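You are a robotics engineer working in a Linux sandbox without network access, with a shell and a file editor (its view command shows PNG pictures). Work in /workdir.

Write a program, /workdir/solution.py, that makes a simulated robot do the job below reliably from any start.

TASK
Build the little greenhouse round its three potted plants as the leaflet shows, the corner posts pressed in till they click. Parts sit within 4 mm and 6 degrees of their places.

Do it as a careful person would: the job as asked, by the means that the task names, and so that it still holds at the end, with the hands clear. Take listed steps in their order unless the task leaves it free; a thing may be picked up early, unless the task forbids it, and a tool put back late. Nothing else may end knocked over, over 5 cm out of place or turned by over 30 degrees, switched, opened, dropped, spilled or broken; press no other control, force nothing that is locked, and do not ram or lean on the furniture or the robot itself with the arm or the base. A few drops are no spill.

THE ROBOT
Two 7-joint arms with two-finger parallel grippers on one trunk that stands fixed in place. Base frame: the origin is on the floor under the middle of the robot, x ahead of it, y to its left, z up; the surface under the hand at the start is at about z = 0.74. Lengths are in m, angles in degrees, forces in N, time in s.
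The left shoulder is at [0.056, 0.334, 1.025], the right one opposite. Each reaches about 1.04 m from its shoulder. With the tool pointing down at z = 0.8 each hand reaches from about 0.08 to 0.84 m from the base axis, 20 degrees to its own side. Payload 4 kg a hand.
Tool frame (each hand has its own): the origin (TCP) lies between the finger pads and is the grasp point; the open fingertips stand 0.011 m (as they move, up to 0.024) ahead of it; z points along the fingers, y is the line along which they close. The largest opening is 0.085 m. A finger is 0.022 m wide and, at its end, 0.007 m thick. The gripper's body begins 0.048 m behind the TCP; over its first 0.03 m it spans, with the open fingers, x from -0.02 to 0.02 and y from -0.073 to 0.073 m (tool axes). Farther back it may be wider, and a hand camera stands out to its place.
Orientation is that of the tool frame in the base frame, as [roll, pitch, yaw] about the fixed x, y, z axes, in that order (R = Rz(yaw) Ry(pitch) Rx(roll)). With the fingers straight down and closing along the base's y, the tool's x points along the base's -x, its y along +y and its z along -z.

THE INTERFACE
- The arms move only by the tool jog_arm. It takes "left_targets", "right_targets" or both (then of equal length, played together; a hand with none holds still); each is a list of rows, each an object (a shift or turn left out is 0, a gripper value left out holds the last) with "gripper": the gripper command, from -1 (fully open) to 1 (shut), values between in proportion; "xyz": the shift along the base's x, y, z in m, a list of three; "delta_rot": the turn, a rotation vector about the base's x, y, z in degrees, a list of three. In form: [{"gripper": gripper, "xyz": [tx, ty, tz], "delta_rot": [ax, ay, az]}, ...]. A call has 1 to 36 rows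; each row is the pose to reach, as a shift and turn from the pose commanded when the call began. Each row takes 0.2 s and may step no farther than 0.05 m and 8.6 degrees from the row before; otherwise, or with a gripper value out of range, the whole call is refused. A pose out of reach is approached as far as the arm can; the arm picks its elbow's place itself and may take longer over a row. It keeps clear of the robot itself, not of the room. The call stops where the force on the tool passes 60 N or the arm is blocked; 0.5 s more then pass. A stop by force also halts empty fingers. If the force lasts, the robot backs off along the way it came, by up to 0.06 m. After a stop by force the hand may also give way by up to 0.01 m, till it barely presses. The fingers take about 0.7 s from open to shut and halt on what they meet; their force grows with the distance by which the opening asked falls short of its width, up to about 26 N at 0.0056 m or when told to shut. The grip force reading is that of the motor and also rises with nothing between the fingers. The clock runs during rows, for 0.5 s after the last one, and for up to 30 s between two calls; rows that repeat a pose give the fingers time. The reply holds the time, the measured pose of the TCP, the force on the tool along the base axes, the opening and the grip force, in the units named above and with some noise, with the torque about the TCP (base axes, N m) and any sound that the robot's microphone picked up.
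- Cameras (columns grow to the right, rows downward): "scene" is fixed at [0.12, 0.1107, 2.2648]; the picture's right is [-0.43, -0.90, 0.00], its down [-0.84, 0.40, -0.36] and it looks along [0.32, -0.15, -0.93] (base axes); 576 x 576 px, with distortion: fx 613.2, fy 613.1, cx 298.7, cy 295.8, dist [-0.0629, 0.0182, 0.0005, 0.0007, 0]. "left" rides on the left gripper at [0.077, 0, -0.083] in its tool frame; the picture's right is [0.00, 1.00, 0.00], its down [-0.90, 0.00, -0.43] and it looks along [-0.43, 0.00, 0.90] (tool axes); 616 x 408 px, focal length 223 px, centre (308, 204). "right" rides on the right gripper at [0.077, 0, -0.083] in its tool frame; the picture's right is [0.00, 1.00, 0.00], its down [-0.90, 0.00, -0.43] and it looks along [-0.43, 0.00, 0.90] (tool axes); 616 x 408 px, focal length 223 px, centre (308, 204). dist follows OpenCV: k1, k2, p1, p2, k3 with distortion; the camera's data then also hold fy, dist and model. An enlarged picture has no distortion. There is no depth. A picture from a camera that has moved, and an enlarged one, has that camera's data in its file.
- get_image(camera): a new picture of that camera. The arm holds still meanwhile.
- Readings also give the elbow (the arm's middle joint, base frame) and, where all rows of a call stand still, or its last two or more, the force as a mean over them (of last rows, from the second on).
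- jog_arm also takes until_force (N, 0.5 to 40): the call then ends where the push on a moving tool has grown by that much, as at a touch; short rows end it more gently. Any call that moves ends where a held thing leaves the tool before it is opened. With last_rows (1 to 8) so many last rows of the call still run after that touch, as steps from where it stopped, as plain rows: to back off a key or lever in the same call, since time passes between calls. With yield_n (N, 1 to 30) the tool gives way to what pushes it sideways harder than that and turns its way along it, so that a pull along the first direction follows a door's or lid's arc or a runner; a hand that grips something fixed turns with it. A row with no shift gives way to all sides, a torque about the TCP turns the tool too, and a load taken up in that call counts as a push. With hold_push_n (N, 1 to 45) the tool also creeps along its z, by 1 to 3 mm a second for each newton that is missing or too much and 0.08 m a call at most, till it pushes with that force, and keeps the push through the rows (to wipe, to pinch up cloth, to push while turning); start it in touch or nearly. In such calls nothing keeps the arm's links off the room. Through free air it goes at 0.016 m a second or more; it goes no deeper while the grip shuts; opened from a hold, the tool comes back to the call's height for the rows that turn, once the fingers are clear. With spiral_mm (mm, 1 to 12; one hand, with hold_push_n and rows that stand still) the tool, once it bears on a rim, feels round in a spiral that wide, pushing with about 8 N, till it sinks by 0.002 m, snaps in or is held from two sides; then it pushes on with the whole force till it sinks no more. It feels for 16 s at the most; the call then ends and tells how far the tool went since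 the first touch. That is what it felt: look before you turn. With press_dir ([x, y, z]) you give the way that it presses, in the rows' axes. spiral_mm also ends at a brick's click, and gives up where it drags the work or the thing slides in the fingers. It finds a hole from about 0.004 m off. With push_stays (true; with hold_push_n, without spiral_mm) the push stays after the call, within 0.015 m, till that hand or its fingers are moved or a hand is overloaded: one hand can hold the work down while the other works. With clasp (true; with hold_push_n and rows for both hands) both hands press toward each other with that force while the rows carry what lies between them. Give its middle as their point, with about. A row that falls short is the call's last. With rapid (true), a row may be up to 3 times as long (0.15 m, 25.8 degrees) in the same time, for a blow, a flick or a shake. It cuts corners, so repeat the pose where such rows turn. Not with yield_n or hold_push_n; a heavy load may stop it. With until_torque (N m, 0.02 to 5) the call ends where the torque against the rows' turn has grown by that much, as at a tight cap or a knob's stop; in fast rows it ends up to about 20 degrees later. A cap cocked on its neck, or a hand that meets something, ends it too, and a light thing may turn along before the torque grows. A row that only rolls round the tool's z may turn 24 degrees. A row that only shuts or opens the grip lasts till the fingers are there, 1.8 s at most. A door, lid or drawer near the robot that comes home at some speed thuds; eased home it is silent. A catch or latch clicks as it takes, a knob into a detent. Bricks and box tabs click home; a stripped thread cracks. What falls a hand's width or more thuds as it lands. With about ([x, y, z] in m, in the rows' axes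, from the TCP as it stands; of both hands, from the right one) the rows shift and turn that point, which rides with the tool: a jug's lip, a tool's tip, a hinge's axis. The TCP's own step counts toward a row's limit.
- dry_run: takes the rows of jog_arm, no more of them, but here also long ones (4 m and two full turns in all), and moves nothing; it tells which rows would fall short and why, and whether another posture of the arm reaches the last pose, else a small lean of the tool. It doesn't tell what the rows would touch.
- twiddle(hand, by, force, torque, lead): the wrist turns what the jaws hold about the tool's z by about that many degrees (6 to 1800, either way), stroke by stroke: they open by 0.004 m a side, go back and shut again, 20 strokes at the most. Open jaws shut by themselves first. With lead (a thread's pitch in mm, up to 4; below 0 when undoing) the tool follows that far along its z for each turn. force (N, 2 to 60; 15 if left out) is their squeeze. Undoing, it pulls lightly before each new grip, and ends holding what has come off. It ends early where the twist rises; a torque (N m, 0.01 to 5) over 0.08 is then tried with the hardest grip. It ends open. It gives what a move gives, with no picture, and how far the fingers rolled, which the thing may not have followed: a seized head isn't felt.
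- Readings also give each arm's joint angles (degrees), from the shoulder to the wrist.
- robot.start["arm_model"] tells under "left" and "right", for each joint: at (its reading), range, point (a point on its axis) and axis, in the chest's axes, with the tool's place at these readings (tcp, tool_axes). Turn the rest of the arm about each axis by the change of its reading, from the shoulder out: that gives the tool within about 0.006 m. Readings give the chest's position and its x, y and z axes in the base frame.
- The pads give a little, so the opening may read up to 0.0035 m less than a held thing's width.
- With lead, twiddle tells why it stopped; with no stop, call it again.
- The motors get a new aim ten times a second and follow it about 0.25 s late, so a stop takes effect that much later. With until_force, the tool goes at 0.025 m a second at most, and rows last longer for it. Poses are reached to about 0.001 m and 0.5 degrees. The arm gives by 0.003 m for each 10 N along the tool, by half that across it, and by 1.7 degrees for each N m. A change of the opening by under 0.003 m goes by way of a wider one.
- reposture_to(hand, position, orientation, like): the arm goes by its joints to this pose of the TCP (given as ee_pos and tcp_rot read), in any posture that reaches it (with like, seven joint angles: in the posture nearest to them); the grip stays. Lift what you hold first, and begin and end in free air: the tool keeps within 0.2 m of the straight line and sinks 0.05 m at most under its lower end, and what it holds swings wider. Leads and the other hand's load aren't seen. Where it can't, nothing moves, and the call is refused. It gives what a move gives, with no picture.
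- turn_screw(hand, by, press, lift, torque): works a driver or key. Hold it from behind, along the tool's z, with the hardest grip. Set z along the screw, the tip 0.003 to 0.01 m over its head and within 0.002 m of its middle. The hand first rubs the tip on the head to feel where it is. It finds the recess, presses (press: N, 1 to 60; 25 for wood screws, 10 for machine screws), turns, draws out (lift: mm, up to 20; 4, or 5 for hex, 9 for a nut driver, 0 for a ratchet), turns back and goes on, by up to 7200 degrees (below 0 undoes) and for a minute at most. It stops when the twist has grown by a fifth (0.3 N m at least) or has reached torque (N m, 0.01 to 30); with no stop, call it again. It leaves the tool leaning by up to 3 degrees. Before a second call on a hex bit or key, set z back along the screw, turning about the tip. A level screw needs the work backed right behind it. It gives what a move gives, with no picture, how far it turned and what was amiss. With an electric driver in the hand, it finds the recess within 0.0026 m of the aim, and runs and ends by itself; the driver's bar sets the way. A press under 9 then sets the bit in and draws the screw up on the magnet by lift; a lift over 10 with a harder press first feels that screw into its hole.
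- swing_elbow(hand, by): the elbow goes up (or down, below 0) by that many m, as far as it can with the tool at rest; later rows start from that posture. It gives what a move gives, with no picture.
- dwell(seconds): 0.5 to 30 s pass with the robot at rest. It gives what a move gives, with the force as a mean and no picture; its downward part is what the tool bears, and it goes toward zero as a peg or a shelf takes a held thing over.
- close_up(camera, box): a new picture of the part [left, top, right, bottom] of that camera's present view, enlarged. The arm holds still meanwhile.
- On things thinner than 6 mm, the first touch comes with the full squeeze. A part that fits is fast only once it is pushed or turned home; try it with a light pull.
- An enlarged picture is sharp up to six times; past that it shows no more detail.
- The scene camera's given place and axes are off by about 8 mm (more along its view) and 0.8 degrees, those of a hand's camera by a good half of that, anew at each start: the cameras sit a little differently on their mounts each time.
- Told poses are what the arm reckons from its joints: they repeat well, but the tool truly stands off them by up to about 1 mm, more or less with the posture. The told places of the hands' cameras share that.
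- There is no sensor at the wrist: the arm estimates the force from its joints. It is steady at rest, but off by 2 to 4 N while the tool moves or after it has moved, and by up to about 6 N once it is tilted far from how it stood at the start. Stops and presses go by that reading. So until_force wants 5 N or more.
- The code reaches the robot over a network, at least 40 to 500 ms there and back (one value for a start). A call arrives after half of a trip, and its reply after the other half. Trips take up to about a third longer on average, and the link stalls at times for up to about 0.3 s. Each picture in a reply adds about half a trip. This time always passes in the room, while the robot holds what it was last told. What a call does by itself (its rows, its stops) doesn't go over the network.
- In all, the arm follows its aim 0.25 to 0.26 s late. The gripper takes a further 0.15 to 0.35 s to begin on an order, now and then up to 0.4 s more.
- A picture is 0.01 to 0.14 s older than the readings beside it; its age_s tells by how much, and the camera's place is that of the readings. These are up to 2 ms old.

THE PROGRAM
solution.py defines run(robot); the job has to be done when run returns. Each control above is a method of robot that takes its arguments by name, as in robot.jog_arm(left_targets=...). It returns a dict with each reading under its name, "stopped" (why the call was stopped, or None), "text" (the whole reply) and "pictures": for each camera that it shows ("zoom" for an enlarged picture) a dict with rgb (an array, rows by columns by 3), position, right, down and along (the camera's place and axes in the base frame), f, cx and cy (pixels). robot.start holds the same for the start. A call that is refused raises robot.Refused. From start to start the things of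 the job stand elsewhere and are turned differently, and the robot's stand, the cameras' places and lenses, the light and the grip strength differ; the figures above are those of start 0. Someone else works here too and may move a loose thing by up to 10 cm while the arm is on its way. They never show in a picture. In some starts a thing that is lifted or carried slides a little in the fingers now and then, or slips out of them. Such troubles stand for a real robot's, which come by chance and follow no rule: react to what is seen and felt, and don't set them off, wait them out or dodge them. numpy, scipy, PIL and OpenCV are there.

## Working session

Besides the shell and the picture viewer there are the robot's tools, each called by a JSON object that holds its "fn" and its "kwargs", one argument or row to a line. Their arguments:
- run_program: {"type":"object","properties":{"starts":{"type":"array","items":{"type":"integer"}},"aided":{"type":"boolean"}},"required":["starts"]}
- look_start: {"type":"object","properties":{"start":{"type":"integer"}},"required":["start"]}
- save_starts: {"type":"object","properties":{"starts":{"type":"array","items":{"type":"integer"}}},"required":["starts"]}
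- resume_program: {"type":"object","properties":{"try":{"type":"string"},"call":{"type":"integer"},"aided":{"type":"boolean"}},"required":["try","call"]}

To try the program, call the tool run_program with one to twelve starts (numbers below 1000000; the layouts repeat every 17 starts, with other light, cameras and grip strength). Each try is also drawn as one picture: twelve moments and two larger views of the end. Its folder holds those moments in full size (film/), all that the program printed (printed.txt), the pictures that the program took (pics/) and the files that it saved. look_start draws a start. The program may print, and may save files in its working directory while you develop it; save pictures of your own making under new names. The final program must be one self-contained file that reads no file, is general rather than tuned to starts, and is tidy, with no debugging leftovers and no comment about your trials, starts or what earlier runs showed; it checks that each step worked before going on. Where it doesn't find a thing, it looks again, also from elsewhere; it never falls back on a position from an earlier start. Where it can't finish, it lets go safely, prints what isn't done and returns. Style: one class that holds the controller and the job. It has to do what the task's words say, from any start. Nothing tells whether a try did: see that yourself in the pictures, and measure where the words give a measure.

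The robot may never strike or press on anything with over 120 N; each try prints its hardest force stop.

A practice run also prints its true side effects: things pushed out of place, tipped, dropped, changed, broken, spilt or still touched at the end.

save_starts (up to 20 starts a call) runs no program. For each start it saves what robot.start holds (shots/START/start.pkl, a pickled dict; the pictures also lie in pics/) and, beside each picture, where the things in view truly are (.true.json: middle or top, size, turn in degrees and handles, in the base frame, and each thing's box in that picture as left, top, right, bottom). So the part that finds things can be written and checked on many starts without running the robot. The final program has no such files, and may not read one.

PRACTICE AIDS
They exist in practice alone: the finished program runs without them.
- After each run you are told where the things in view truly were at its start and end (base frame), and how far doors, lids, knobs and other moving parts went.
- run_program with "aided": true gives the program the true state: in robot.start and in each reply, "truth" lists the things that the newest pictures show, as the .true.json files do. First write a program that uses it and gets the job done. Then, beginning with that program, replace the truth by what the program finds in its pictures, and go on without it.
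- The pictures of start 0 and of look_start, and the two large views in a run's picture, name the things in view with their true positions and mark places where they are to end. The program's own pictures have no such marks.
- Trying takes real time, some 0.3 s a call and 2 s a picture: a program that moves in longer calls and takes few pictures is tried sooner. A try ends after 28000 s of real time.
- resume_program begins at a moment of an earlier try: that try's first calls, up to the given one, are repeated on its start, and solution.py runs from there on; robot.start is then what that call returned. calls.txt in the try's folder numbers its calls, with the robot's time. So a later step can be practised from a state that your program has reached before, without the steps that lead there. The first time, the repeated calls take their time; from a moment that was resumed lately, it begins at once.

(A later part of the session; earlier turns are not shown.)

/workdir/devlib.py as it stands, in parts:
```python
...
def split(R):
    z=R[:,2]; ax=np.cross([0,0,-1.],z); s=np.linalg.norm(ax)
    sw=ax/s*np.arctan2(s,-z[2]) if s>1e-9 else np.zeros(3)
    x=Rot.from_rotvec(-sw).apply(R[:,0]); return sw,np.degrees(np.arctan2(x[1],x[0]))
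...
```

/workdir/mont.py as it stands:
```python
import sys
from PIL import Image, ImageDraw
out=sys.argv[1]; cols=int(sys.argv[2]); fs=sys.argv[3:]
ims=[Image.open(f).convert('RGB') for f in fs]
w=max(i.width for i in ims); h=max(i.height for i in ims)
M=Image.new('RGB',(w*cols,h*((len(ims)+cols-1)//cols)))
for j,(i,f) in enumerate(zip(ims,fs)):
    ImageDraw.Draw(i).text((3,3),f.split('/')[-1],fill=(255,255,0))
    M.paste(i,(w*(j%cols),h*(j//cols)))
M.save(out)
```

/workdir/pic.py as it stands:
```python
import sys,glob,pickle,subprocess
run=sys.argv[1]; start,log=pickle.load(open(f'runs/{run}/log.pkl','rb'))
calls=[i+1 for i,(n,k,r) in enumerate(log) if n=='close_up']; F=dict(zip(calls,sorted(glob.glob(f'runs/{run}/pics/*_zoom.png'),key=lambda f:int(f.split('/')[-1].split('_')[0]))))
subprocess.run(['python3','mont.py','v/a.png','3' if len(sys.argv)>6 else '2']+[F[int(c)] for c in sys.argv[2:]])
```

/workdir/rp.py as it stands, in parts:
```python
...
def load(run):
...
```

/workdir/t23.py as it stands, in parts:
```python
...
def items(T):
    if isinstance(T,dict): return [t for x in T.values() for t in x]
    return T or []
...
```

{"fn": "run_program", "kwargs": {
  "starts": [220,221,222,223,224,225,226,227],
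  "aided": true
}}

```text
start 220: the program ran to its end; ended at 695 s after 373 calls; force stops 0; side effects: none; picture: runs/019_start220/film.png
truly, at the start (base frame, m): potted ruby houseleek middle [0.539, -0.323, 0.782], turned -170.0 degrees; potted white ghost plant middle [0.509, 0.076, 0.774], turned 127.0 degrees; potted golden sedum middle [0.493, 0.0, 0.774], turned -98.0 degrees; long wall pane middle [0.679, 0.38, 0.795], turned -90.0 degrees; long wall pane middle [0.729, 0.38, 0.795], turned -90.0 degrees; short wall pane middle [0.629, 0.45, 0.795], turned -90.0 degrees; short wall pane middle [0.629, 0.31, 0.795], turned -90.0 degrees; roof frame middle [0.773, -0.233, 0.771], turned -94.0 degrees; roof pane middle [0.565, 0.38, 0.766], turned -90.0 degrees; roof pane middle [0.61, -0.205, 0.766], turned -90.0 degrees; ridge cap middle [0.502, 0.38, 0.765], turned -90.0 degrees; corner post middle [0.783, 0.47, 0.809], turned -90.0 degrees; corner post middle [0.783, 0.41, 0.809], turned -90.0 degrees; corner post middle [0.783, 0.35, 0.809], turned -90.0 degrees; corner post middle [0.783, 0.29, 0.809], turned -90.0 degrees; greenhouse roof board middle [0.645, -0.205, 0.748], turned -90.0 degrees
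truly, at the end (base frame, m): potted ruby houseleek middle [0.674, 0.144, 0.795], turned -77.0 degrees; potted white ghost plant middle [0.675, 0.085, 0.796], turned 157.0 degrees; potted golden sedum middle [0.675, 0.025, 0.796], turned -38.0 degrees; long wall pane middle [0.777, 0.139, 0.757], turned -104.0 degrees; long wall pane middle [0.73, 0.084, 0.816], turned 90.0 degrees; short wall pane middle [0.675, -0.015, 0.808], turned 180.0 degrees; short wall pane middle [0.676, 0.185, 0.808], turned 180.0 degrees; roof frame middle [0.773, -0.233, 0.771], turned -94.0 degrees; roof pane middle [0.565, 0.38, 0.766], turned -90.0 degrees; roof pane middle [0.61, -0.205, 0.766], turned -90.0 degrees; ridge cap middle [0.502, 0.38, 0.765], turned -90.0 degrees; corner post middle [0.73, -0.015, 0.806], turned -90.0 degrees; corner post middle [0.62, -0.015, 0.806], turned -91.0 degrees; corner post middle [0.73, 0.185, 0.806], turned -90.0 degrees; corner post middle [0.62, 0.185, 0.806], turned -90.0 degrees; slate base middle [0.675, 0.085, 0.756], turned -90.0 degrees
far wall pane ok 1

start 221: the program ran to its end; ended at 946 s after 488 calls; force stops 0; side effects: none; picture: runs/019_start221/film.png
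truly, at the start (base frame, m): potted ruby houseleek middle [0.561, -0.459, 0.773], turned -71.0 degrees; potted white ghost plant middle [0.486, -0.224, 0.783], turned -126.0 degrees; potted golden sedum middle [0.528, -0.099, 0.774], turned -64.0 degrees; long wall pane middle [0.672, 0.286, 0.795], turned -90.0 degrees; long wall pane middle [0.722, 0.286, 0.795], turned -90.0 degrees; short wall pane middle [0.622, 0.356, 0.795], turned -90.0 degrees; short wall pane middle [0.623, 0.216, 0.795], turned -90.0 degrees; roof frame middle [0.779, -0.366, 0.771], turned -38.0 degrees; roof pane middle [0.552, 0.322, 0.766], turned -85.0 degrees; roof pane middle [0.61, -0.305, 0.766], turned -90.0 degrees; ridge cap middle [0.49, 0.053, 0.754], turned -88.0 degrees; corner post middle [0.776, 0.376, 0.809], turned -90.0 degrees; corner post middle [0.777, 0.316, 0.809], turned -90.0 degrees; corner post middle [0.777, 0.256, 0.809], turned -90.0 degrees; corner post middle [0.777, 0.196, 0.809], turned -90.0 degrees; greenhouse pane board middle [0.639, 0.286, 0.755], turned -90.0 degrees
truly, at the end (base frame, m): potted ruby houseleek middle [0.674, 0.045, 0.795], turned -102.0 degrees; potted white ghost plant middle [0.675, -0.015, 0.796], turned -36.0 degrees; potted golden sedum middle [0.675, -0.074, 0.796], turned -4.0 degrees; long wall pane middle [0.674, 0.286, 0.795], turned -90.0 degrees; long wall pane middle [0.724, 0.286, 0.795], turned -90.0 degrees; short wall pane middle [0.675, -0.115, 0.808], turned 180.0 degrees; short wall pane middle [0.563, 0.112, 0.756], turned -36.0 degrees; roof frame middle [0.779, -0.366, 0.771], turned -38.0 degrees; roof pane middle [0.552, 0.322, 0.766], turned -85.0 degrees; roof pane middle [0.61, -0.305,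 0.766], turned -90.0 degrees; ridge cap middle [0.499, 0.051, 0.755], turned -87.0 degrees; corner post middle [0.73, 0.085, 0.806], turned -90.0 degrees; corner post middle [0.62, 0.085, 0.806], turned -90.0 degrees; corner post middle [0.62, -0.115, 0.806], turned -90.0 degrees; corner post middle [0.73, -0.115, 0.806], turned -90.0 degrees; greenhouse pane board middle [0.639, 0.286, 0.755], turned -90.0 degrees
left wall pane LOST 5

start 222: the program ran to its end; ended at 603 s after 368 calls; force stops 0; side effects: none; picture: runs/019_start222/film.png
truly, at the start (base frame, m): potted ruby houseleek middle [0.475, -0.277, 0.782], turned -129.0 degrees; potted white ghost plant middle [0.46, -0.128, 0.762], turned -142.0 degrees; potted golden sedum middle [0.53, -0.454, 0.774], turned -144.0 degrees; long wall pane middle [0.629, 0.28, 0.795], turned -90.0 degrees; long wall pane middle [0.679, 0.28, 0.795], turned -90.0 degrees; short wall pane middle [0.579, 0.35, 0.795], turned -90.0 degrees; short wall pane middle [0.579, 0.21, 0.795], turned -90.0 degrees; roof frame middle [0.694, -0.282, 0.771], turned 93.0 degrees; roof pane middle [0.515, 0.28, 0.766], turned -90.0 degrees; roof pane middle [0.448, -0.466, 0.756], turned 87.0 degrees; ridge cap middle [0.452, 0.28, 0.765], turned -90.0 degrees; corner post middle [0.733, 0.37, 0.809], turned -90.0 degrees; corner post middle [0.733, 0.31, 0.809], turned -90.0 degrees; corner post middle [0.733, 0.25, 0.809], turned -90.0 degrees; corner post middle [0.733, 0.19, 0.809], turned -90.0 degrees; greenhouse roof board middle [0.595, -0.305, 0.748], turned -90.0 degrees
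truly, at the end (base frame, m): potted ruby houseleek middle [0.625, 0.045, 0.795], turned -123.0 degrees; potted white ghost plant middle [0.625, -0.016, 0.796], turned -102.0 degrees; potted golden sedum middle [0.626, -0.075, 0.796], turned -112.0 degrees; long wall pane middle [0.63, 0.28, 0.795], turned -90.0 degrees; long wall pane middle [0.68, 0.28, 0.795], turned -90.0 degrees; short wall pane middle [0.624, -0.115, 0.808], turned -180.0 degrees; short wall pane middle [0.625, 0.085, 0.808], turned 0.0 degrees; roof frame middle [0.694, -0.282, 0.771], turned 93.0 degrees; roof pane middle [0.515, 0.28, 0.766], turned -90.0 degrees; roof pane middle [0.448, -0.466, 0.756], turned 87.0 degrees; ridge cap middle [0.452, 0.28, 0.765], turned -90.0 degrees; corner post middle [0.68, 0.085, 0.806], turned -89.0 degrees; corner post middle [0.57, -0.115, 0.806], turned -90.0 degrees; corner post middle [0.57, 0.085, 0.806], turned -90.0 degrees; corner post middle [0.68, -0.115, 0.806], turned -90.0 degrees; slate base middle [0.625, -0.015, 0.756], turned -90.0 degrees
left wall pane ok 1

start 223: the program ran to its end; ended at 767 s after 390 calls; force stops 0; side effects: none; picture: runs/019_start223/film.png
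truly, at the start (base frame, m): potted ruby houseleek middle [0.362, -0.147, 0.773], turned 16.0 degrees; potted white ghost plant middle [0.446, -0.096, 0.774], turned 68.0 degrees; potted golden sedum middle [0.382, -0.3, 0.783], turned 3.0 degrees; long wall pane middle [0.576, 0.295, 0.795], turned -93.0 degrees; long wall pane middle [0.626, 0.292, 0.795], turned -93.0 degrees; short wall pane middle [0.53, 0.367, 0.795], turned -93.0 degrees; short wall pane middle [0.523, 0.227, 0.795], turned -93.0 degrees; roof frame middle [0.687, -0.388, 0.77], turned -79.0 degrees; roof pane middle [0.449, 0.337, 0.764], turned 86.0 degrees; roof pane middle [0.51, -0.305, 0.766], turned -90.0 degrees; ridge cap middle [0.349, 0.127, 0.754], turned -90.0 degrees; corner post middle [0.685, 0.379, 0.809], turned -93.0 degrees; corner post middle [0.682, 0.319, 0.809], turned -93.0 degrees; corner post middle [0.679, 0.259, 0.809], turned -93.0 degrees; corner post middle [0.676, 0.199, 0.809], turned -93.0 degrees; slate base middle [0.575, -0.015, 0.756], turned -90.0 degrees
truly, at the end (base frame, m): potted ruby houseleek middle [0.576, 0.045, 0.795], turned 16.0 degrees; potted white ghost plant middle [0.575, -0.015, 0.796], turned 128.0 degrees; potted golden sedum middle [0.575, -0.075, 0.796], turned 154.0 degrees; long wall pane middle [0.52, -0.015, 0.808], turned -90.0 degrees; long wall pane middle [0.63, -0.016, 0.808], turned 90.0 degrees; short wall pane middle [0.575, -0.115, 0.808], turned -180.0 degrees; short wall pane middle [0.575, 0.085, 0.808], turned -180.0 degrees; roof frame middle [0.687, -0.388, 0.77], turned -79.0 degrees; roof pane middle [0.45, 0.337, 0.764], turned 86.0 degrees; roof pane middle [0.51, -0.305, 0.766], turned -90.0 degrees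; ridge cap middle [0.349, 0.127, 0.754], turned -90.0 degrees; corner post middle [0.63, -0.115, 0.806], turned -90.0 degrees; corner post middle [0.63, 0.085, 0.806], turned -90.0 degrees; corner post middle [0.52, 0.085, 0.806], turned -89.0 degrees; corner post middle [0.52, -0.115, 0.806], turned -90.0 degrees; slate base middle [0.575, -0.015, 0.756], turned -90.0 degrees
near wall pane ok 1

start 224: the program ran to its end; ended at 563 s after 356 calls; force stops 0; side effects: none; picture: runs/019_start224/film.png
truly, at the start (base frame, m): potted ruby houseleek middle [0.525, -0.358, 0.773], turned -78.0 degrees; potted white ghost plant middle [0.48, 0.029, 0.774], turned -93.0 degrees; potted golden sedum middle [0.443, -0.183, 0.783], turned 104.0 degrees; long wall pane middle [0.629, 0.38, 0.795], turned -90.0 degrees; long wall pane middle [0.679, 0.38, 0.795], turned -90.0 degrees; short wall pane middle [0.579, 0.45, 0.795], turned -90.0 degrees; short wall pane middle [0.579, 0.31, 0.795], turned -90.0 degrees; roof frame middle [0.734, -0.276, 0.771], turned 169.0 degrees; roof pane middle [0.515, 0.38, 0.766], turned -90.0 degrees; roof pane middle [0.56, -0.205, 0.766], turned -90.0 degrees; ridge cap middle [0.451, 0.312, 0.765], turned -98.0 degrees; corner post middle [0.733, 0.47, 0.809], turned -90.0 degrees; corner post middle [0.733, 0.41, 0.809], turned -90.0 degrees; corner post middle [0.733, 0.35, 0.809], turned -90.0 degrees; corner post middle [0.733, 0.29, 0.809], turned -90.0 degrees; greenhouse roof board middle [0.595, -0.205, 0.748], turned -90.0 degrees
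truly, at the end (base frame, m): potted ruby houseleek middle [0.625, 0.145, 0.795], turned -17.0 degrees; potted white ghost plant middle [0.625, 0.085, 0.796], turned -153.0 degrees; potted golden sedum middle [0.625, 0.025, 0.796], turned -166.0 degrees; long wall pane middle [0.629, 0.38, 0.795], turned -90.0 degrees; long wall pane middle [0.681, 0.084, 0.808], turned -90.0 degrees; short wall pane middle [0.626, 0.185, 0.808], turned 0.0 degrees; short wall pane middle [0.625, -0.014, 0.808], turned 0.0 degrees; roof frame middle [0.734, -0.276, 0.771], turned 169.0 degrees; roof pane middle [0.515, 0.38, 0.766], turned -90.0 degrees; roof pane middle [0.56, -0.205, 0.766], turned -90.0 degrees; ridge cap middle [0.451, 0.312, 0.765], turned -98.0 degrees; corner post middle [0.68, -0.015, 0.806], turned -90.0 degrees; corner post middle [0.57, -0.015, 0.806], turned -90.0 degrees; corner post middle [0.57, 0.185, 0.806], turned -90.0 degrees; corner post middle [0.68, 0.185, 0.806], turned -90.0 degrees; slate base middle [0.625, 0.085, 0.756], turned -90.0 degrees
far wall pane ok 1

start 225: the program ran to its end; ended at 725 s after 406 calls; force stops 0; side effects: none; picture: runs/019_start225/film.png
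truly, at the start (base frame, m): potted ruby houseleek middle [0.443, -0.279, 0.782], turned 128.0 degrees; potted white ghost plant middle [0.474, 0.0, 0.774], turned 48.0 degrees; potted golden sedum middle [0.474, -0.094, 0.774], turned 6.0 degrees; long wall pane middle [0.629, 0.28, 0.795], turned -90.0 degrees; long wall pane middle [0.679, 0.28, 0.795], turned -90.0 degrees; short wall pane middle [0.579, 0.35, 0.795], turned -90.0 degrees; short wall pane middle [0.579, 0.21, 0.795], turned -90.0 degrees; roof frame middle [0.672, -0.366, 0.771], turned 85.0 degrees; roof pane middle [0.515, 0.28, 0.766], turned -90.0 degrees; roof pane middle [0.56, -0.305, 0.766], turned -90.0 degrees; ridge cap middle [0.452, 0.28, 0.765], turned -90.0 degrees; corner post middle [0.733, 0.37, 0.809], turned -90.0 degrees; corner post middle [0.733, 0.31, 0.809], turned -90.0 degrees; corner post middle [0.733, 0.25, 0.809], turned -90.0 degrees; corner post middle [0.733, 0.19, 0.809], turned -90.0 degrees; greenhouse pane board middle [0.595, 0.28, 0.755], turned -90.0 degrees
truly, at the end (base frame, m): potted ruby houseleek middle [0.625, 0.045, 0.795], turned -172.0 degrees; potted white ghost plant middle [0.625, -0.015, 0.796], turned -12.0 degrees; potted golden sedum middle [0.625, -0.075, 0.796], turned -54.0 degrees; long wall pane middle [0.68, -0.015, 0.808], turned -90.0 degrees; long wall pane middle [0.57, -0.016, 0.808], turned 90.0 degrees; short wall pane middle [0.625, -0.115, 0.808], turned -180.0 degrees; short wall pane middle [0.626, 0.084, 0.808], turned 0.0 degrees; roof frame middle [0.672, -0.366, 0.771], turned 85.0 degrees; roof pane middle [0.516, 0.278, 0.766], turned -90.0 degrees; roof pane middle [0.56, -0.305, 0.766], turned -90.0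 degrees; ridge cap middle [0.453, 0.277, 0.765], turned -90.0 degrees; corner post middle [0.57, 0.085, 0.806], turned -90.0 degrees; corner post middle [0.68, 0.085, 0.806], turned -90.0 degrees; corner post middle [0.57, -0.115, 0.806], turned -90.0 degrees; corner post middle [0.68, -0.115, 0.806], turned -90.0 degrees; slate base middle [0.625, -0.015, 0.756], turned -90.0 degrees
near wall pane ok 1

start 226: the program ran to its end; ended at 899 s after 548 calls; force stops 0; side effects: house pane1 was dropped, not set down; house pane2 was dropped, not set down; picture: runs/019_start226/film.png
truly, at the start (base frame, m): potted ruby houseleek middle [0.395, -0.315, 0.782], turned 17.0 degrees; potted white ghost plant middle [0.707, 0.084, 0.774], turned -55.0 degrees; potted golden sedum middle [0.416, 0.095, 0.774], turned -33.0 degrees; long wall pane middle [0.579, 0.38, 0.795], turned -90.0 degrees; long wall pane middle [0.629, 0.38, 0.795], turned -90.0 degrees; short wall pane middle [0.529, 0.45, 0.795], turned -90.0 degrees; short wall pane middle [0.529, 0.31, 0.795], turned -90.0 degrees; roof frame middle [0.635, -0.205, 0.771], turned -90.0 degrees; roof pane middle [0.465, 0.38, 0.766], turned -90.0 degrees; roof pane middle [0.514, -0.348, 0.759], turned 97.0 degrees; ridge cap middle [0.402, 0.38, 0.765], turned -90.0 degrees; corner post middle [0.683, 0.47, 0.809], turned -90.0 degrees; corner post middle [0.683, 0.41, 0.809], turned -90.0 degrees; corner post middle [0.683, 0.35, 0.809], turned -90.0 degrees; corner post middle [0.683, 0.29, 0.809], turned -90.0 degrees; greenhouse pane board middle [0.545, 0.38, 0.755], turned -90.0 degrees
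truly, at the end (base frame, m): potted ruby houseleek middle [0.575, 0.145, 0.795], turned -76.0 degrees; potted white ghost plant middle [0.575, 0.085, 0.796], turned -55.0 degrees; potted golden sedum middle [0.575, 0.025, 0.796], turned -93.0 degrees; long wall pane middle [0.464, 0.14, 0.755], turned -79.0 degrees; long wall pane middle [0.506, 0.191, 0.808], turned -77.0 degrees; short wall pane middle [0.575, -0.015, 0.808], turned -180.0 degrees; short wall pane middle [0.575, 0.185, 0.808], turned 180.0 degrees; roof frame middle [0.635, -0.205, 0.771], turned -90.0 degrees; roof pane middle [0.465, 0.379, 0.766], turned -89.0 degrees; roof pane middle [0.514, -0.348, 0.759], turned 97.0 degrees; ridge cap middle [0.402, 0.378, 0.765], turned -89.0 degrees; corner post middle [0.52, 0.185, 0.806], turned -89.0 degrees; corner post middle [0.63, 0.185, 0.806], turned -90.0 degrees; corner post middle [0.63, -0.015, 0.806], turned -90.0 degrees; corner post middle [0.52, -0.015, 0.806], turned -90.0 degrees; slate base middle [0.575, 0.085, 0.756], turned -90.0 degrees
far wall pane LOST 5

start 227: the program ran to its end; ended at 632 s after 373 calls; force stops 0; side effects: none; picture: runs/019_start227/film.png
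truly, at the start (base frame, m): potted ruby houseleek middle [0.445, -0.296, 0.782], turned -118.0 degrees; potted white ghost plant middle [0.457, 0.005, 0.774], turned 49.0 degrees; potted golden sedum middle [0.473, 0.135, 0.774], turned -119.0 degrees; long wall pane middle [0.628, 0.389, 0.795], turned -92.0 degrees; long wall pane middle [0.678, 0.387, 0.795], turned -92.0 degrees; short wall pane middle [0.58, 0.461, 0.795], turned -92.0 degrees; short wall pane middle [0.575, 0.321, 0.795], turned -92.0 degrees; roof frame middle [0.734, -0.283, 0.771], turned 159.0 degrees; roof pane middle [0.514, 0.393, 0.766], turned -92.0 degrees; roof pane middle [0.56, -0.205, 0.766], turned -90.0 degrees; ridge cap middle [0.451, 0.395, 0.765], turned -92.0 degrees; corner post middle [0.735, 0.475, 0.809], turned -92.0 degrees; corner post middle [0.733, 0.415, 0.809], turned -92.0 degrees; corner post middle [0.73, 0.355, 0.809], turned -92.0 degrees; corner post middle [0.728, 0.295, 0.809], turned -92.0 degrees; greenhouse roof board middle [0.595, -0.205, 0.748], turned -90.0 degrees
truly, at the end (base frame, m): potted ruby houseleek middle [0.625, 0.145, 0.795], turned -59.0 degrees; potted white ghost plant middle [0.625, 0.085, 0.796], turned 114.0 degrees; potted golden sedum middle [0.625, 0.025, 0.796], turned -59.0 degrees; long wall pane middle [0.744, -0.054, 0.749], turned -97.0 degrees; long wall pane middle [0.68, 0.085, 0.808], turned 90.0 degrees; short wall pane middle [0.624, -0.015, 0.808], turned 179.0 degrees; short wall pane middle [0.626, 0.186, 0.808], turned 180.0 degrees; roof frame middle [0.734, -0.283, 0.771], turned 159.0 degrees; roof pane middle [0.513, 0.393, 0.766], turned -92.0 degrees; roof pane middle [0.56, -0.205, 0.766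], turned -90.0 degrees; ridge cap middle [0.45, 0.395, 0.765], turned -92.0 degrees; corner post middle [0.68, -0.015, 0.806], turned -90.0 degrees; corner post middle [0.57, -0.015, 0.806], turned -90.0 degrees; corner post middle [0.57, 0.185, 0.806], turned -90.0 degrees; corner post middle [0.68, 0.185, 0.806], turned -90.0 degrees; slate base middle [0.625, 0.085, 0.756], turned -90.0 degrees
far wall pane ok 1
```

```bash
cd /workdir && for s in 220 221 222 223 224 225 226 227; do echo "== $s"; sed -n '/DROP/,$p' runs/019_start$s/dev.txt | grep -E "DROP|TILTED|SETBACK|RESULT|SCOOP|pane:|leant|blocked|examine|rest " | cut -c1-250; done
```

```text
== 220
DROP at row 11 of 14
#283 t=503 SETBACK it slipped out of the fingers
TILTED [('long wall ', [0.777, 0.138, 0.757], 103)] FOUND [('long pane', [0.778, 0.138, 0.756], 103)]
#340 t=620 survey examine long pane [(103, 94, 49)] err [ 0.3  0.7 -0.6] yaw -0.3 tilt 103.2/103
#340 t=620 far wall pane: left cost 5.3 lean 37 yaw 90>-90 from [732.1 379.9 748.5] 
    rest [-0.2  0.7  2.3] F [-1.0, 1.3, 2.2]  
RESULT far wall pane True 1
== 221
DROP at row 16 of 23
#258 t=482 SETBACK it slipped out of the fingers
TILTED [('short wall', [0.563, 0.112, 0.756], 99), ('ridge cap', [0.499, 0.051, 0.755], 128)] FOUND [('short pane', [0.563, 0.111, 0.756], 81)]
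#308 t=590 survey examine short pane [(81, 88, 38), (81, 41, 31)] err [-0.5 -0.7 -0.3] yaw -0.0 tilt 81.3/99
#308 t=590 left wall pane: left cost 11.2 lean 15 yaw -34>-0 SKEW 45 from [536.4  73.4 748.7] 
  SCOOP [(0.0265, [-2.6, 0.7, -0.6], None), (0.0265, [-1.6, -0.6, -2.1], None), (0.0258, [-2.5, 0.7, -2.1], "stopped in row 14 (left hand): the force on the tool changed by as much as was asked; the commanded pose now lies on the row's line, as far a
#314 t=605 SETBACK the fingers met something on their way to it
TILTED [('short wall', [0.563, 0.112, 0.756], 99), ('ridge cap', [0.499, 0.051, 0.755], 128)] FOUND [('short pane', [0.562, 0.111, 0.756], 81), ('cap', [0.507, 0.051, 0.754], 49)]
#365 t=701 survey examine short pane [(81, 86, 37), (81, 41, 31)] err [-0.4 -0.7 -0.3] yaw -0.0 tilt 81.2/99
#365 t=701 left wall pane: left cost 11.1 lean 15 yaw -34>-0 SKEW 45 from [536.5  73.4 748.6] 
  SCOOP [(0.0258, [-0.6, -0.5, -2.6], None), (0.0258, [-2.0, -0.1, -0.9], None), (0.0258, [-1.3, -1.2, -2.4], "stopped in row 14 (left hand): the force on the tool changed by as much as was asked; the commanded pose now lies on the row's line, as far
#371 t=715 SETBACK the fingers met something on their way to it
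TILTED [('short wall', [0.563, 0.112, 0.756], 99), ('ridge cap', [0.499, 0.051, 0.755], 128)] FOUND [('short pane', [0.563, 0.111, 0.756], 80), ('cap', [0.506, 0.051, 0.754], 50)]
#422 t=811 survey examine short pane [(81, 85, 38), (81, 31, 31)] err [-0.5 -0.7 -0.6] yaw -0.2 tilt 81.2/99
#422 t=811 left wall pane: left cost 15.1 lean 15 yaw -34>-0 SKEW 45 from [536.4  73.5 748.2] 
  SCOOP [(0.0265, [-0.6, -0.9, -0.9], None), (0.0265, [-1.5, -0.7, -3.4], None), (0.0265, [-1.4, 1.9, -2.1], "stopped in row 14 (left hand): the force on the tool changed by as much as was asked; the commanded pose now lies on the row's line, as far 
#428 t=826 SETBACK the fingers met something on their way to it
TILTED [('short wall', [0.563, 0.112, 0.756], 99), ('ridge cap', [0.499, 0.051, 0.755], 128)] FOUND [('short pane', [0.563, 0.111, 0.756], 81), ('cap', [0.506, 0.052, 0.754], 49)]
#481 t=930 survey examine short pane [(81, 85, 37), (81, 64, 28)] err [-0.5 -0.8 -0.5] yaw -0.0 tilt 81.3/99
#481 t=930 left wall pane: left cost 15.1 lean 15 yaw -34>-0 SKEW 45 from [536.4  73.3 748.4] 
  SCOOP [(0.0265, [-1.4, -0.9, -2.5], None), (0.0265, [-0.3, 0.6, -2.6], None), (0.0265, [-2.1, -0.4, -2.0], "stopped in row 14 (left hand): the force on the tool changed by as much as was asked; the commanded pose now lies on the row's line, as far 
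#487 t=944 SETBACK the fingers met something on their way to it
RESULT left wall pane False 5
== 222
DROP at row 6 of 23
#297 t=487 SETBACK it slipped out of the fingers
TILTED [] FOUND []
#339 t=543 left wall pane: left cost 1.6 lean 12 yaw -90>-0 from [579.9 206.6 749. ] 
    rest [ 0.1 -0.1 -0.2] F [-0.6, -0.6, 2.5]  
RESULT left wall pane True 1
== 223
DROP at row 5 of 11
#313 t=605 SETBACK it slipped out of the fingers
TILTED [] FOUND []
#357 t=689 near wall pane: left cost 0.8 lean 12 yaw 86>90 from [577.1 302.3 760.3] 
    rest [ 0.4 -0.3  0. ] F [2.0, 0.2, 0.7]  
RESULT near wall pane True 1
== 224
DROP at row 5 of 14
#285 t=452 SETBACK it slipped out of the fingers
TILTED [] FOUND []
#327 t=509 far wall pane: left cost 0.9 lean 12 yaw -90>-90 from [680.8 378.3 748.3] 
    rest [ 0.   0.4 -0.3] F [-2.4, 0.8, -1.8]  
RESULT far wall pane True 1
== 225
DROP at row 8 of 14
#324 t=560 SETBACK it slipped out of the fingers
TILTED [('long wall ', [0.618, 0.187, 0.772], 90)] FOUND [('long pane', [0.617, 0.187, 0.773], 90)]
#375 t=657 survey examine long pane [(90, 99, 49)] err [-1.3 -0.4 -0.1] yaw 0.3 tilt 90.1/90
#375 t=657 near wall pane: right cost 11.2 lean 0 yaw 79>-90 SKEW 45 from [662.3 178.  772. ] 
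  SCOOP [(0.0255, [1.2, 5.5, 1.2], None), (0.0255, [1.0, 6.1, 0.9], None), (0.0141, [-1.5, 3.3, 2.5], None), (0.003, [0.6, 0.5, -2.0], None)]
    rest [ 0.2 -0.5 -0.1] F [0.2, 0.5, 0.4]  
RESULT near wall pane True 1
== 226
DROP at row 7 of 14
#287 t=466 SETBACK it slipped out of the fingers
TILTED [('long wall ', [0.611, 0.3, 0.792], 24)] FOUND [('long pane', [0.611, 0.3, 0.791], 24)]
#338 t=559 survey examine long pane [(24, 98, 53)] err [ 0.2 -0.2 -1.2] yaw 0.6 tilt 24.1/24
#338 t=559 far wall pane: left cost 22.8 lean 0 yaw -88>-90 SKEW 20 from [592.3 299.3 748.4] 
  SCOOP [(0.0184, [-1.0, -1.0, 0.9], None), (0.0184, [-0.8, -1.1, 0.7], None), (0.0071, [-0.3, 0.0, 7.6], None), (0.0056, [-0.2, -0.6, -1.3], None)]
    rest [ 0.1 -7.4 72. ] F [-0.7, -1.3, -1.4]  FAILED
    rest [ 1.  -0.4 93.1] F [0.6, -0.5, 0.5]  FAILED
    rest [ 1.1  0.3 91.7] F [0.0, -0.1, 1.5]  FAILED
#389 t=624 SETBACK it did not go into its seat
TILTED [('long wall ', [0.464, 0.14, 0.755], 77)] FOUND [('long pane', [0.464, 0.14, 0.755], 104)]
#445 t=724 survey examine long pane [(103, 96, 51)] err [-0.4 -0.3 -0. ] yaw 0.3 tilt 103.3/77
#445 t=724 SETBACK no hand can take it to its place
TILTED [('long wall ', [0.464, 0.14, 0.755], 77)] FOUND [('long pane', [0.464, 0.14, 0.755], 103)]
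#496 t=805 survey examine long pane [(103, 96, 51)] err [-0.3 -0.2 -0. ] yaw 0.4 tilt 103.2/77
#496 t=805 SETBACK no hand can take it to its place
TILTED [('long wall ', [0.464, 0.14, 0.755], 77)] FOUND [('long pane', [0.464, 0.14, 0.755], 103)]
#547 t=891 survey examine long pane [(103, 96, 51)] err [-0.5 -0.1  0. ] yaw 0.3 tilt 103.2/77
#547 t=891 SETBACK no hand can take it to its place
RESULT far wall pane False 5
== 227
DROP at row 30 of 38
#283 t=465 SETBACK it slipped out of the fingers
TILTED [('long wall ', [0.744, -0.054, 0.749], 89)] FOUND [('long pane', [0.743, -0.055, 0.749], 90)]
#342 t=573 survey examine long pane [(91, 95, 50)] err [-0.2 -0.7  0. ] yaw -0.6 tilt 91.0/89
#342 t=573 far wall pane: left cost 0.9 lean 12 yaw 88>-90 from [676.6 385.7 748.3] 
    rest [ 0.3  0.3 -0.3] F [-2.2, -0.5, 1.3]  
RESULT far wall pane True 1
```

```bash
cd /workdir && sed -n '/#338 t=559 far/,/#389/p' runs/019_start226/dev.txt | cut -c1-220; echo; sed -n '/#340 t=620 far/,$p' runs/019_start220/dev.txt | cut -c1-220; echo; sed -n '/#308 t=590 left/,/#314/p' runs/019_start221/dev.txt | cut -c1-260; grep -l "leant\|blocked" runs/019*/dev.txt; grep -c "dropped" runs/01[4-9]*/printed.txt | grep -v ":0"
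```

```text
#338 t=559 far wall pane: left cost 22.8 lean 0 yaw -88>-90 SKEW 20 from [592.3 299.3 748.4] 
  take #341 n1 q 0.98 step [-0.1  0.2 -0.  -0.1  0.1 -0.2] err [ 0.5 -0.2 -1.3] yaw 0.4 tilt 24.2/24 track [0. 0. 0. 0. 0. 0.]
  take #345 n1 q 0.98 step [ 0.4 -0.2 -0.5  0.2 -0.1  0.1] err [-0.1 -0.6 -1.6] yaw 0.6 tilt 24.0/24 track [0. 0. 0. 0. 0. 0.]
  take #345 n2 q 0.96 step [-0.1  0.1  0.5  0.  -0.  -0.1] err [ 0.2 -0.4 -1.2] yaw 0.5 tilt 23.9/24 track [0. 0. 0. 0. 0. 0.]
  SCOOP [(0.0184, [-1.0, -1.0, 0.9], None), (0.0184, [-0.8, -1.1, 0.7], None), (0.0071, [-0.3, 0.0, 7.6], None), (0.0056, [-0.2, -0.6, -1.3], None)]
    site q 0.89 [ 0.8  0.9  0.2  0.1 -0.  -0.1]
    site q 0.84 [-0.5  0.2  1.6  0.1  0.  -0.1]
  aim #352 n2 q 0.84 step [-0.8  0.2  6.9 -0.1  0.3 -0.3] err [ 1.4  0.3 -1.8] yaw 0.5 tilt 0.1/0 track [0. 0. 0. 0. 0. 0.] qs [37, 25, 23, 22, 21, 18, 38]
    site q 0.91 [ 1.1  0.6  0.2  0.1 -0.  -0.1]
    site q 0.82 [-0.5  0.2  1.6  0.1  0.  -0.1]
  aim #357 n2 q 0.89 step [-0.4  0.1  0.4 -0.   0.1 -0.1] err [ 0.8 -0.2 -1. ] yaw -0.2 tilt 0.2/0 track [0. 0. 0. 0. 0. 0.] qs [39, 39, 39, 26, 25, 24, 38]
  #361 t=595.6 jog_arm ["stopped in row 14 (left hand): the force on the tool changed by as much as was asked; the commanded pose now lies on the row's line, as far along as the tool got"]
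  #362 t=598.3 jog_arm ["stopped in row 11 (left hand): the force on the tool changed by as much as was asked; the commanded pose now lies on the row's line, as far along as the tool got"]
    rest [ 0.1 -7.4 72. ] F [-0.7, -1.3, -1.4]  FAILED
    site q 0.93 [ 0.9  0.4  0.2  0.1 -0.  -0.1]
    site q 0.79 [-0.6  0.3  1.6  0.1  0.  -0.1]
  aim #365 n2 q 0.81 step [-12.7  -0.    1.3  -0.    8.7   0.1] err [ 1.1  0.3 -0.7] yaw 0.4 tilt 8.9/9 track [0. 0. 0. 0. 0. 0.] qs [39, 35, 35, 26, 24, 22, 39]
    site q 0.88 [ 0.6  0.5  0.4  0.1  0.  -0.2]
    site q 0.82 [-0.4  0.2  1.7  0.1  0.  -0.1]
  aim #370 n2 q 0.82 step [-0.2 -0.   0.6 -0.   0.1  0. ] err [ 1.3  0.9 -0.9] yaw 0.0 tilt 0.3/0 track [0. 0. 0. 0. 0. 0.] qs [36, 37, 28, 24, 24, 23, 36]
  #374 t=609.4 jog_arm ["stopped in row 11 (left hand): the force on the tool changed by as much as was asked; the commanded pose now lies on the row's line, as far along as the tool got"]
  #375 t=611.2 jog_arm ["stopped in row 6 (left hand): the force on the tool changed by as much as was asked; the commanded pose now lies on the row's line, as far along as the tool got"]
    rest [ 1.  -0.4 93.1] F [0.6, -0.5, 0.5]  FAILED
    site q 0.89 [ 0.8  0.8  0.4  0.  -0.  -0.1]
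    site q 0.84 [-0.4  0.3  1.7  0.1 -0.  -0.1]
  aim #378 n2 q 0.86 step [ 7.1 -0.   1.2 -0.  -5.  -0. ] err [ 1.4  0.5 -0.9] yaw 0.3 tilt 5.0/5 track [0. 0. 0. 0. 0. 0.] qs [40, 39, 26, 23, 24, 23, 39]
    site q 0.94 [ 1.   0.6  0.2  0.1 -0.  -0.2]
    site q 0.83 [-0.6  0.5  1.9  0.1  0.  -0.1]
  aim #383 n2 q 0.88 step [ 0.1 -0.  -0.7 -0.  -0.1  0. ] err [ 1.1  0.6 -1.3] yaw 0.4 tilt 0.1/1 track [0. 0. 0. 0. 0. 0.] qs [37, 38, 37, 24, 25, 24, 37]
  #387 t=621.6 jog_arm ["stopped in row 11 (left hand): the force on the tool changed by as much as was asked; the commanded pose now lies on the row's line, as far along as the tool got"]
  #388 t=623.5 jog_arm ["stopped in row 6 (left hand): the force on the tool changed by as much as was asked; the commanded pose now lies on the row's line, as far along as the tool got"]
    rest [ 1.1  0.3 91.7] F [0.0, -0.1, 1.5]  FAILED
#389 t=624 SETBACK it did not go into its seat

#340 t=620 far wall pane: left cost 5.3 lean 37 yaw 90>-90 from [732.1 379.9 748.5] 
  #342 t=633.6 reposture_to []
  take #345 n1 q 0.86 step [-0.4  0.1 -0.4 -0.1  0.  -0.1] err [ 1.4 -0.5 -0.3] yaw -0.3 tilt 0.7/0 track [0. 0. 0. 0. 0. 0.]
  take #349 n1 q 0.77 step [-0.   0.7 -0.1  0.4  0.1  0.4] err [ 0.9 -0.5 -0.4] yaw 0.1 tilt 0.4/0 track [0. 0. 0. 0. 0. 0.]
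  take #349 n2 q 0.85 step [-0.1  0.9  0.1  0.6 -0.2 -0.3] err [ 0.6 -0.7 -0.3] yaw -0.2 tilt 0.2/0 track [0. 0. 0. 0. 0. 0.]
    site q 0.94 [ 0.5  0.6 -0.2  0.1 -0.  -0.1]
    site q 0.90 [ 1.6  1.4  1.   0.   0.1 -0.2]
  aim #357 n2 q 0.97 step [-0.1  0.2  0.1  0.2  0.2 -0.2] err [ 0.3  1.1 -1.5] yaw -0.2 tilt 0.1/0 track [0. 0. 0. 0. 0. 0.] qs [41, 40, 35, 31, 24, 21, 32]
    site q 0.96 [ 0.4  1.  -0.3  0.1 -0.  -0.1]
    site q 0.91 [ 1.6  1.4  1.2  0.   0.1 -0.2]
  aim #362 n2 q 1.00 step [ 0.1  0.2 -0.2  0.1 -0.  -0.1] err [ 0.7  0.  -1.6] yaw -0.3 tilt 0.5/1 track [0. 0. 0. 0. 0. 0.] qs [42, 41, 39, 30, 27, 26, 35]
  #367 t=686.1 jog_arm ["stopped in row 10 (left hand): the force on the tool changed by as much as was asked; the commanded pose now lies on the row's line, as far along as the tool got"]
  #368 t=688.4 jog_arm ["stopped in row 8 (left hand): the force on the tool changed by as much as was asked; the commanded pose now lies on the row's line, as far along as the tool got"]
    rest [-0.2  0.7  2.3] F [-1.0, 1.3, 2.2]  
  inspect #373 n1 q 0.76 step [-0.1  0.4 -0.1 -0.3 -0.   0. ] err [ 1.2  1.  -8.3] yaw -0.2 tilt 0.3/1 track [0. 0. 0. 0. 0. 0.]
RESULT far wall pane True 1
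real time 948

#308 t=590 left wall pane: left cost 11.2 lean 15 yaw -34>-0 SKEW 45 from [536.4  73.4 748.7] 
  take #311 n1 q 0.84 step [ 0.  -0.  -0.5  0.1 -0.  -0. ] err [-0.8 -1.2 -0.3] yaw -0.0 tilt 81.2/99 track [0. 0. 0. 0. 0. 0.]
  #313 t=603.2 jog_arm ["stopped in row 14 (left hand): the force on the tool changed by as much as was asked; the commanded pose now lies on the row's line, as far along as the tool got"]
  #314 t=604.8 jog_arm ["stopped in row 2 (left hand): the force on the tool changed by as much as was asked; the commanded pose now lies on the row's line, as far along as the tool got"]
```

```bash
cd /workdir && python3 - <<'E'
import pickle,numpy as np
st,log=pickle.load(open('runs/019_start221/log.pkl','rb'))
for i in range(311,316):
    n,k,r=log[i]
    if n=='jog_arm': print(i+1,len(k['left_targets']),np.round(k['left_targets'][-1]['xyz'],4),r['left_ee_pos'],r['left_tcp_rot'],r['left_wrist_force'],r['left_ft_torque'])
E
python3 pic.py 019_start221 302 305 308 311
```

```text
312 3 [ 0.015  -0.0065 -0.0425] [0.5842, 0.1988, 0.8222] [141.3, -21.3, -26.5] [-1.6, -0.6, -2.1] [0.09, -0.07, 0.39]
313 14 [-0.0015 -0.0446 -0.0472] [0.5842, 0.1594, 0.7815] [141.4, -21.4, -26.5] [-2.5, 0.7, -2.1] [-0.32, -0.2, 0.57]
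314 2 [-0.0006 -0.0051 -0.0061] [0.5844, 0.1594, 0.7805] [141.7, -22.2, -26.2] [-1.0, 0.9, 0.2] [-0.2, -0.12, 0.38]
315 6 [0.0005 0.0481 0.0509] [0.5836, 0.2083, 0.832] [141.4, -21.6, -26.5] [-0.3, -1.0, -3.5] [-0.05, -0.13, 0.28]
316 25 [-0.1554 -0.1064  0.2139] [0.4286, 0.1007, 1.0454] [179.1, -27.4, 0.2] [0.7, -0.1, -2.0] [0.06, 0.21, 0.02]
```

View /workdir/v/a.png

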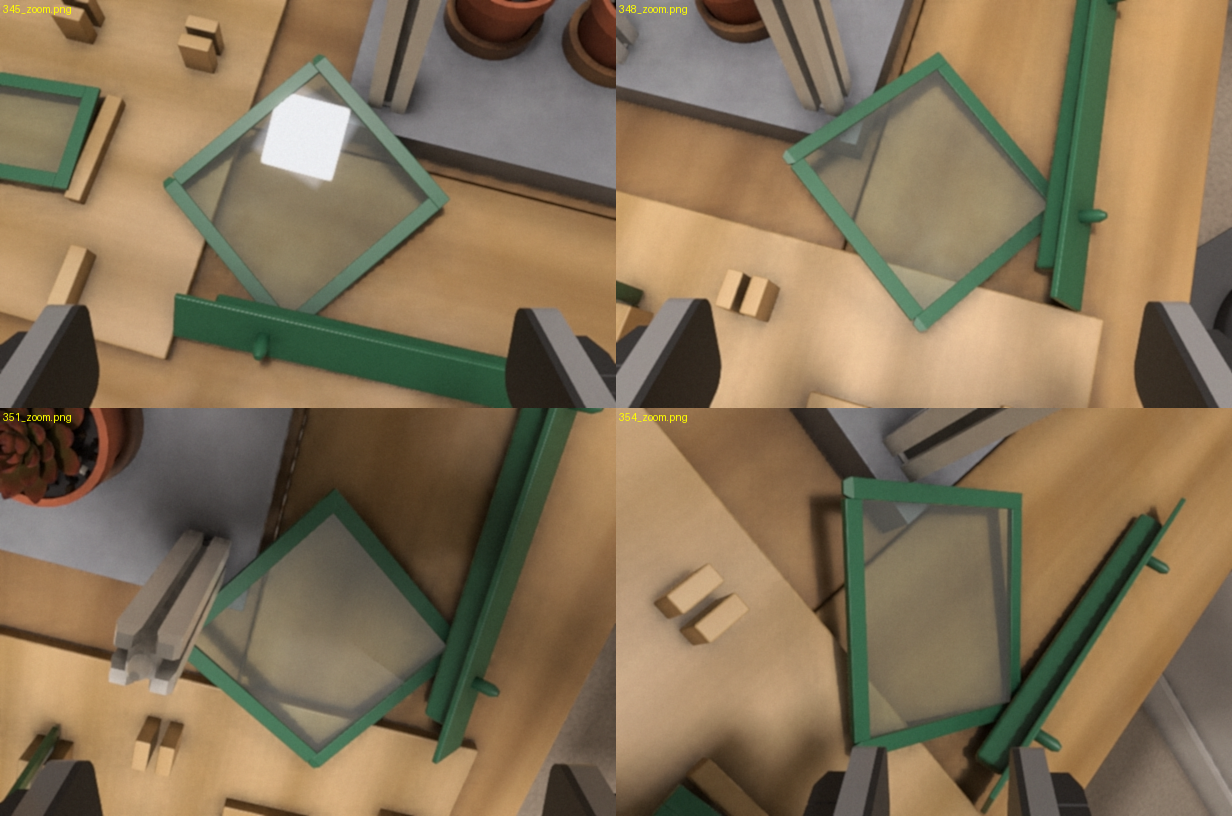

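```bash
cd /workdir && python3 - <<'E'
import pickle,numpy as np
st,log=pickle.load(open('runs/019_start226/log.pkl','rb'))
for i in list(range(345,352))+list(range(386,398)):
    n,k,r=log[i]
    if n=='jog_arm' and 'left_targets' in k: print(i+1,len(k['left_targets']),np.round(k['left_targets'][-1]['xyz'],3),round(k['left_targets'][-1]['gripper'],2),r['left_ee_pos'],r['left_finger_gap'],r['left_wrist_force'],(r['stopped'] or '')[:90],[l for l in r['text'].split('\n') if l.startswith('heard')])
E
python3 pic.py 019_start226 341 353 | head -3; grep -h "dropped" runs/*/printed.txt runs/*/calls.txt 2>/dev/null | head
```

```text
346 1 [-0.001  0.     0.   ] 0.58 [0.6279, 0.2999, 0.8448] 0.0184 [-0.8, -1.1, 0.7]  []
347 1 [0. 0. 0.] 1.0 [0.6295, 0.3001, 0.8495] 0.0071 [-0.3, 0.0, 7.6]  []
348 9 [0.    0.    0.054] 1.0 [0.6282, 0.3005, 0.898] 0.0056 [-0.2, -0.6, -1.3]  []
349 12 [ 0.001 -0.215  0.103] 1.0 [0.6291, 0.0846, 1.0014] 0.0056 [-0.7, -1.3, 0.5]  []
351 1 [0. 0. 0.] 1.0 [0.6291, 0.085, 1.001] 0.0056 [0.5, -2.0, -0.3]  []
387 36 [ 0.     0.    -0.089] 1.0 [0.6314, 0.0775, 0.9552] 0.0056 [0.0, 0.3, 1.9] stopped in row 11 (left hand): the force on the tool changed by as much as was asked; the  []
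388 36 [-0.001 -0.001 -0.09 ] 1.0 [0.6317, 0.077, 0.9543] 0.0056 [0.0, -0.1, 1.5] stopped in row 6 (left hand): the force on the tool changed by as much as was asked; the c []
389 2 [-0.001 -0.     0.019] 1.0 [0.6293, 0.0762, 0.9727] 0.0056 [-0.1, -0.8, -0.3]  []
390 7 [-0.131  0.112  0.101] 1.0 [0.4986, 0.188, 1.0738] 0.0056 [-0.2, -0.4, 0.5]  []
393 2 [0. 0. 0.] 0.69 [0.5003, 0.1887, 1.0745] 0.0128 [-0.7, -1.1, 1.1]  ['heard: thud, thud']
394 6 [0.   0.   0.06] 0.69 [0.4998, 0.1888, 1.1349] 0.0124 [-0.1, -1.3, -0.5]  []
395 20 [-0.071 -0.09  -0.085] -1.0 [0.4281, 0.0984, 1.0493] 0.0852 [0.5, -2.0, 0.8]  []
396 1 [0. 0. 0.] -1.0 [0.428, 0.0986, 1.0495] 0.0852 [0.4, -2.1, 1.1]  []
398 1 [0. 0. 0.] -1.0 [0.4281, 0.0986, 1.0494] 0.0852 [0.3, -2.0, 1.0]  []Traceback (most recent call last):
  File "/workdir/pic.py", line 4, in <module>
    subprocess.run(['python3','mont.py','v/a.png','3' if len(sys.argv)>6 else '2']+[F[int(c)] for c in sys.argv[2:]])
                                                                                    ~^^^^^^^^
KeyError: 353
```

View /workdir/v/a.png

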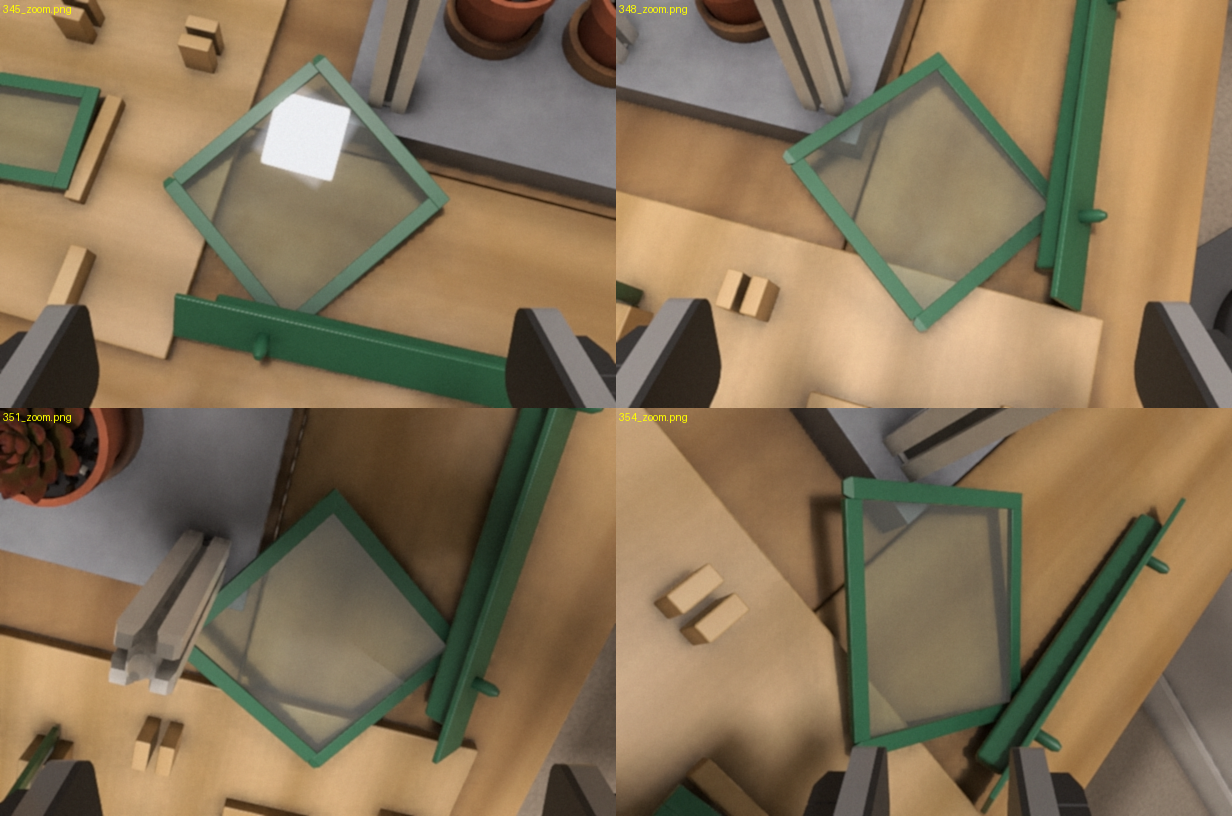

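```bash
cd /workdir && python3 - <<'E'
import pickle,numpy as np
st,log=pickle.load(open('runs/019_start226/log.pkl','rb'))
for i in range(389,393):
    n,k,r=log[i]
    print(i+1,n,{a:(b if not isinstance(b,list) or len(b)<8 else len(b)) for a,b in k.items() if 'targets' not in a},list(k), r if isinstance(r,str) else (r['left_ee_pos'],r['left_tcp_rot'],r['left_joint angles'],r['right_ee_pos'],r['stopped']))
E
sed -n '/#389 t=624/,/TILTED/p' runs/019_start226/dev.txt | cut -c1-400; grep -h "REFUSED" runs/01[5-9]*/dev.txt | cut -c1-300
```

```text
390 jog_arm {} ['left_targets'] ([0.4986, 0.188, 1.0738], [179.6, -4.9, -87.7], [18.8, 19.7, 6.3, 77.4, -7.0, 82.1, 75.7], [0.4205, -0.2247, 1.0301], None)
391 reposture_to {'hand': 'left', 'position': [0.5, 0.18865811539657945, 1.0746131709715099], 'like': [15.268087644462524, 19.459362529991814, 0.0, 77.60625552213202, -4.823422293020643, 81.46304541028309, 73.22448611397893], 'orientation': [180.0, -5.000000000000007, -87.83741914440449]} ['hand', 'position', 'like', 'orientation'] ([0.5003, 0.1888, 1.0744], [-179.9, -5.2, -87.7], [13.8, 19.7, -0.7, 77.4, -4.8, 81.5, 73.9], [0.4205, -0.2247, 1.0302], None)
392 reposture_to {'hand': 'left', 'position': [0.6325734764039536, 0.30065351050240374, 1.0646131709715099], 'like': [0.7108487233111482, 64.88689478285512, 0.0, 0.19101444587959723, -7.470383099094706, 137.92940763751074, 82.5958085362665], 'orientation': [156.54554167506544, -3.858479670334906, -87.03616410712208]} ['hand', 'position', 'like', 'orientation'] it found no way there; nothing moved
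393 jog_arm {} ['left_targets'] ([0.5003, 0.1887, 1.0745], [-179.9, -5.2, -87.7], [13.9, 19.6, -0.6, 77.4, -4.8, 81.5, 73.9], [0.4205, -0.2247, 1.0302], None)
#389 t=624 SETBACK it did not go into its seat
  #391 t=627.9 reposture_to []
  REFUSED reposture_to it found no way there; nothing moved
  #393 t=629.4 jog_arm ['heard: thud, thud']
#434 t=685 survey frame[ 635 -204  749] roof pane[ 514 -347  750] roof pane[463 380 755] cap[400 378 763] long pane[506 191 761] long pane[508 149 766]
TILTED [('long wall ', [0.464, 0.14, 0.755], 77)] FOUND [('long pane', [0.464, 0.14, 0.755], 104)]
  REFUSED reposture_to it found no way there; nothing moved
```

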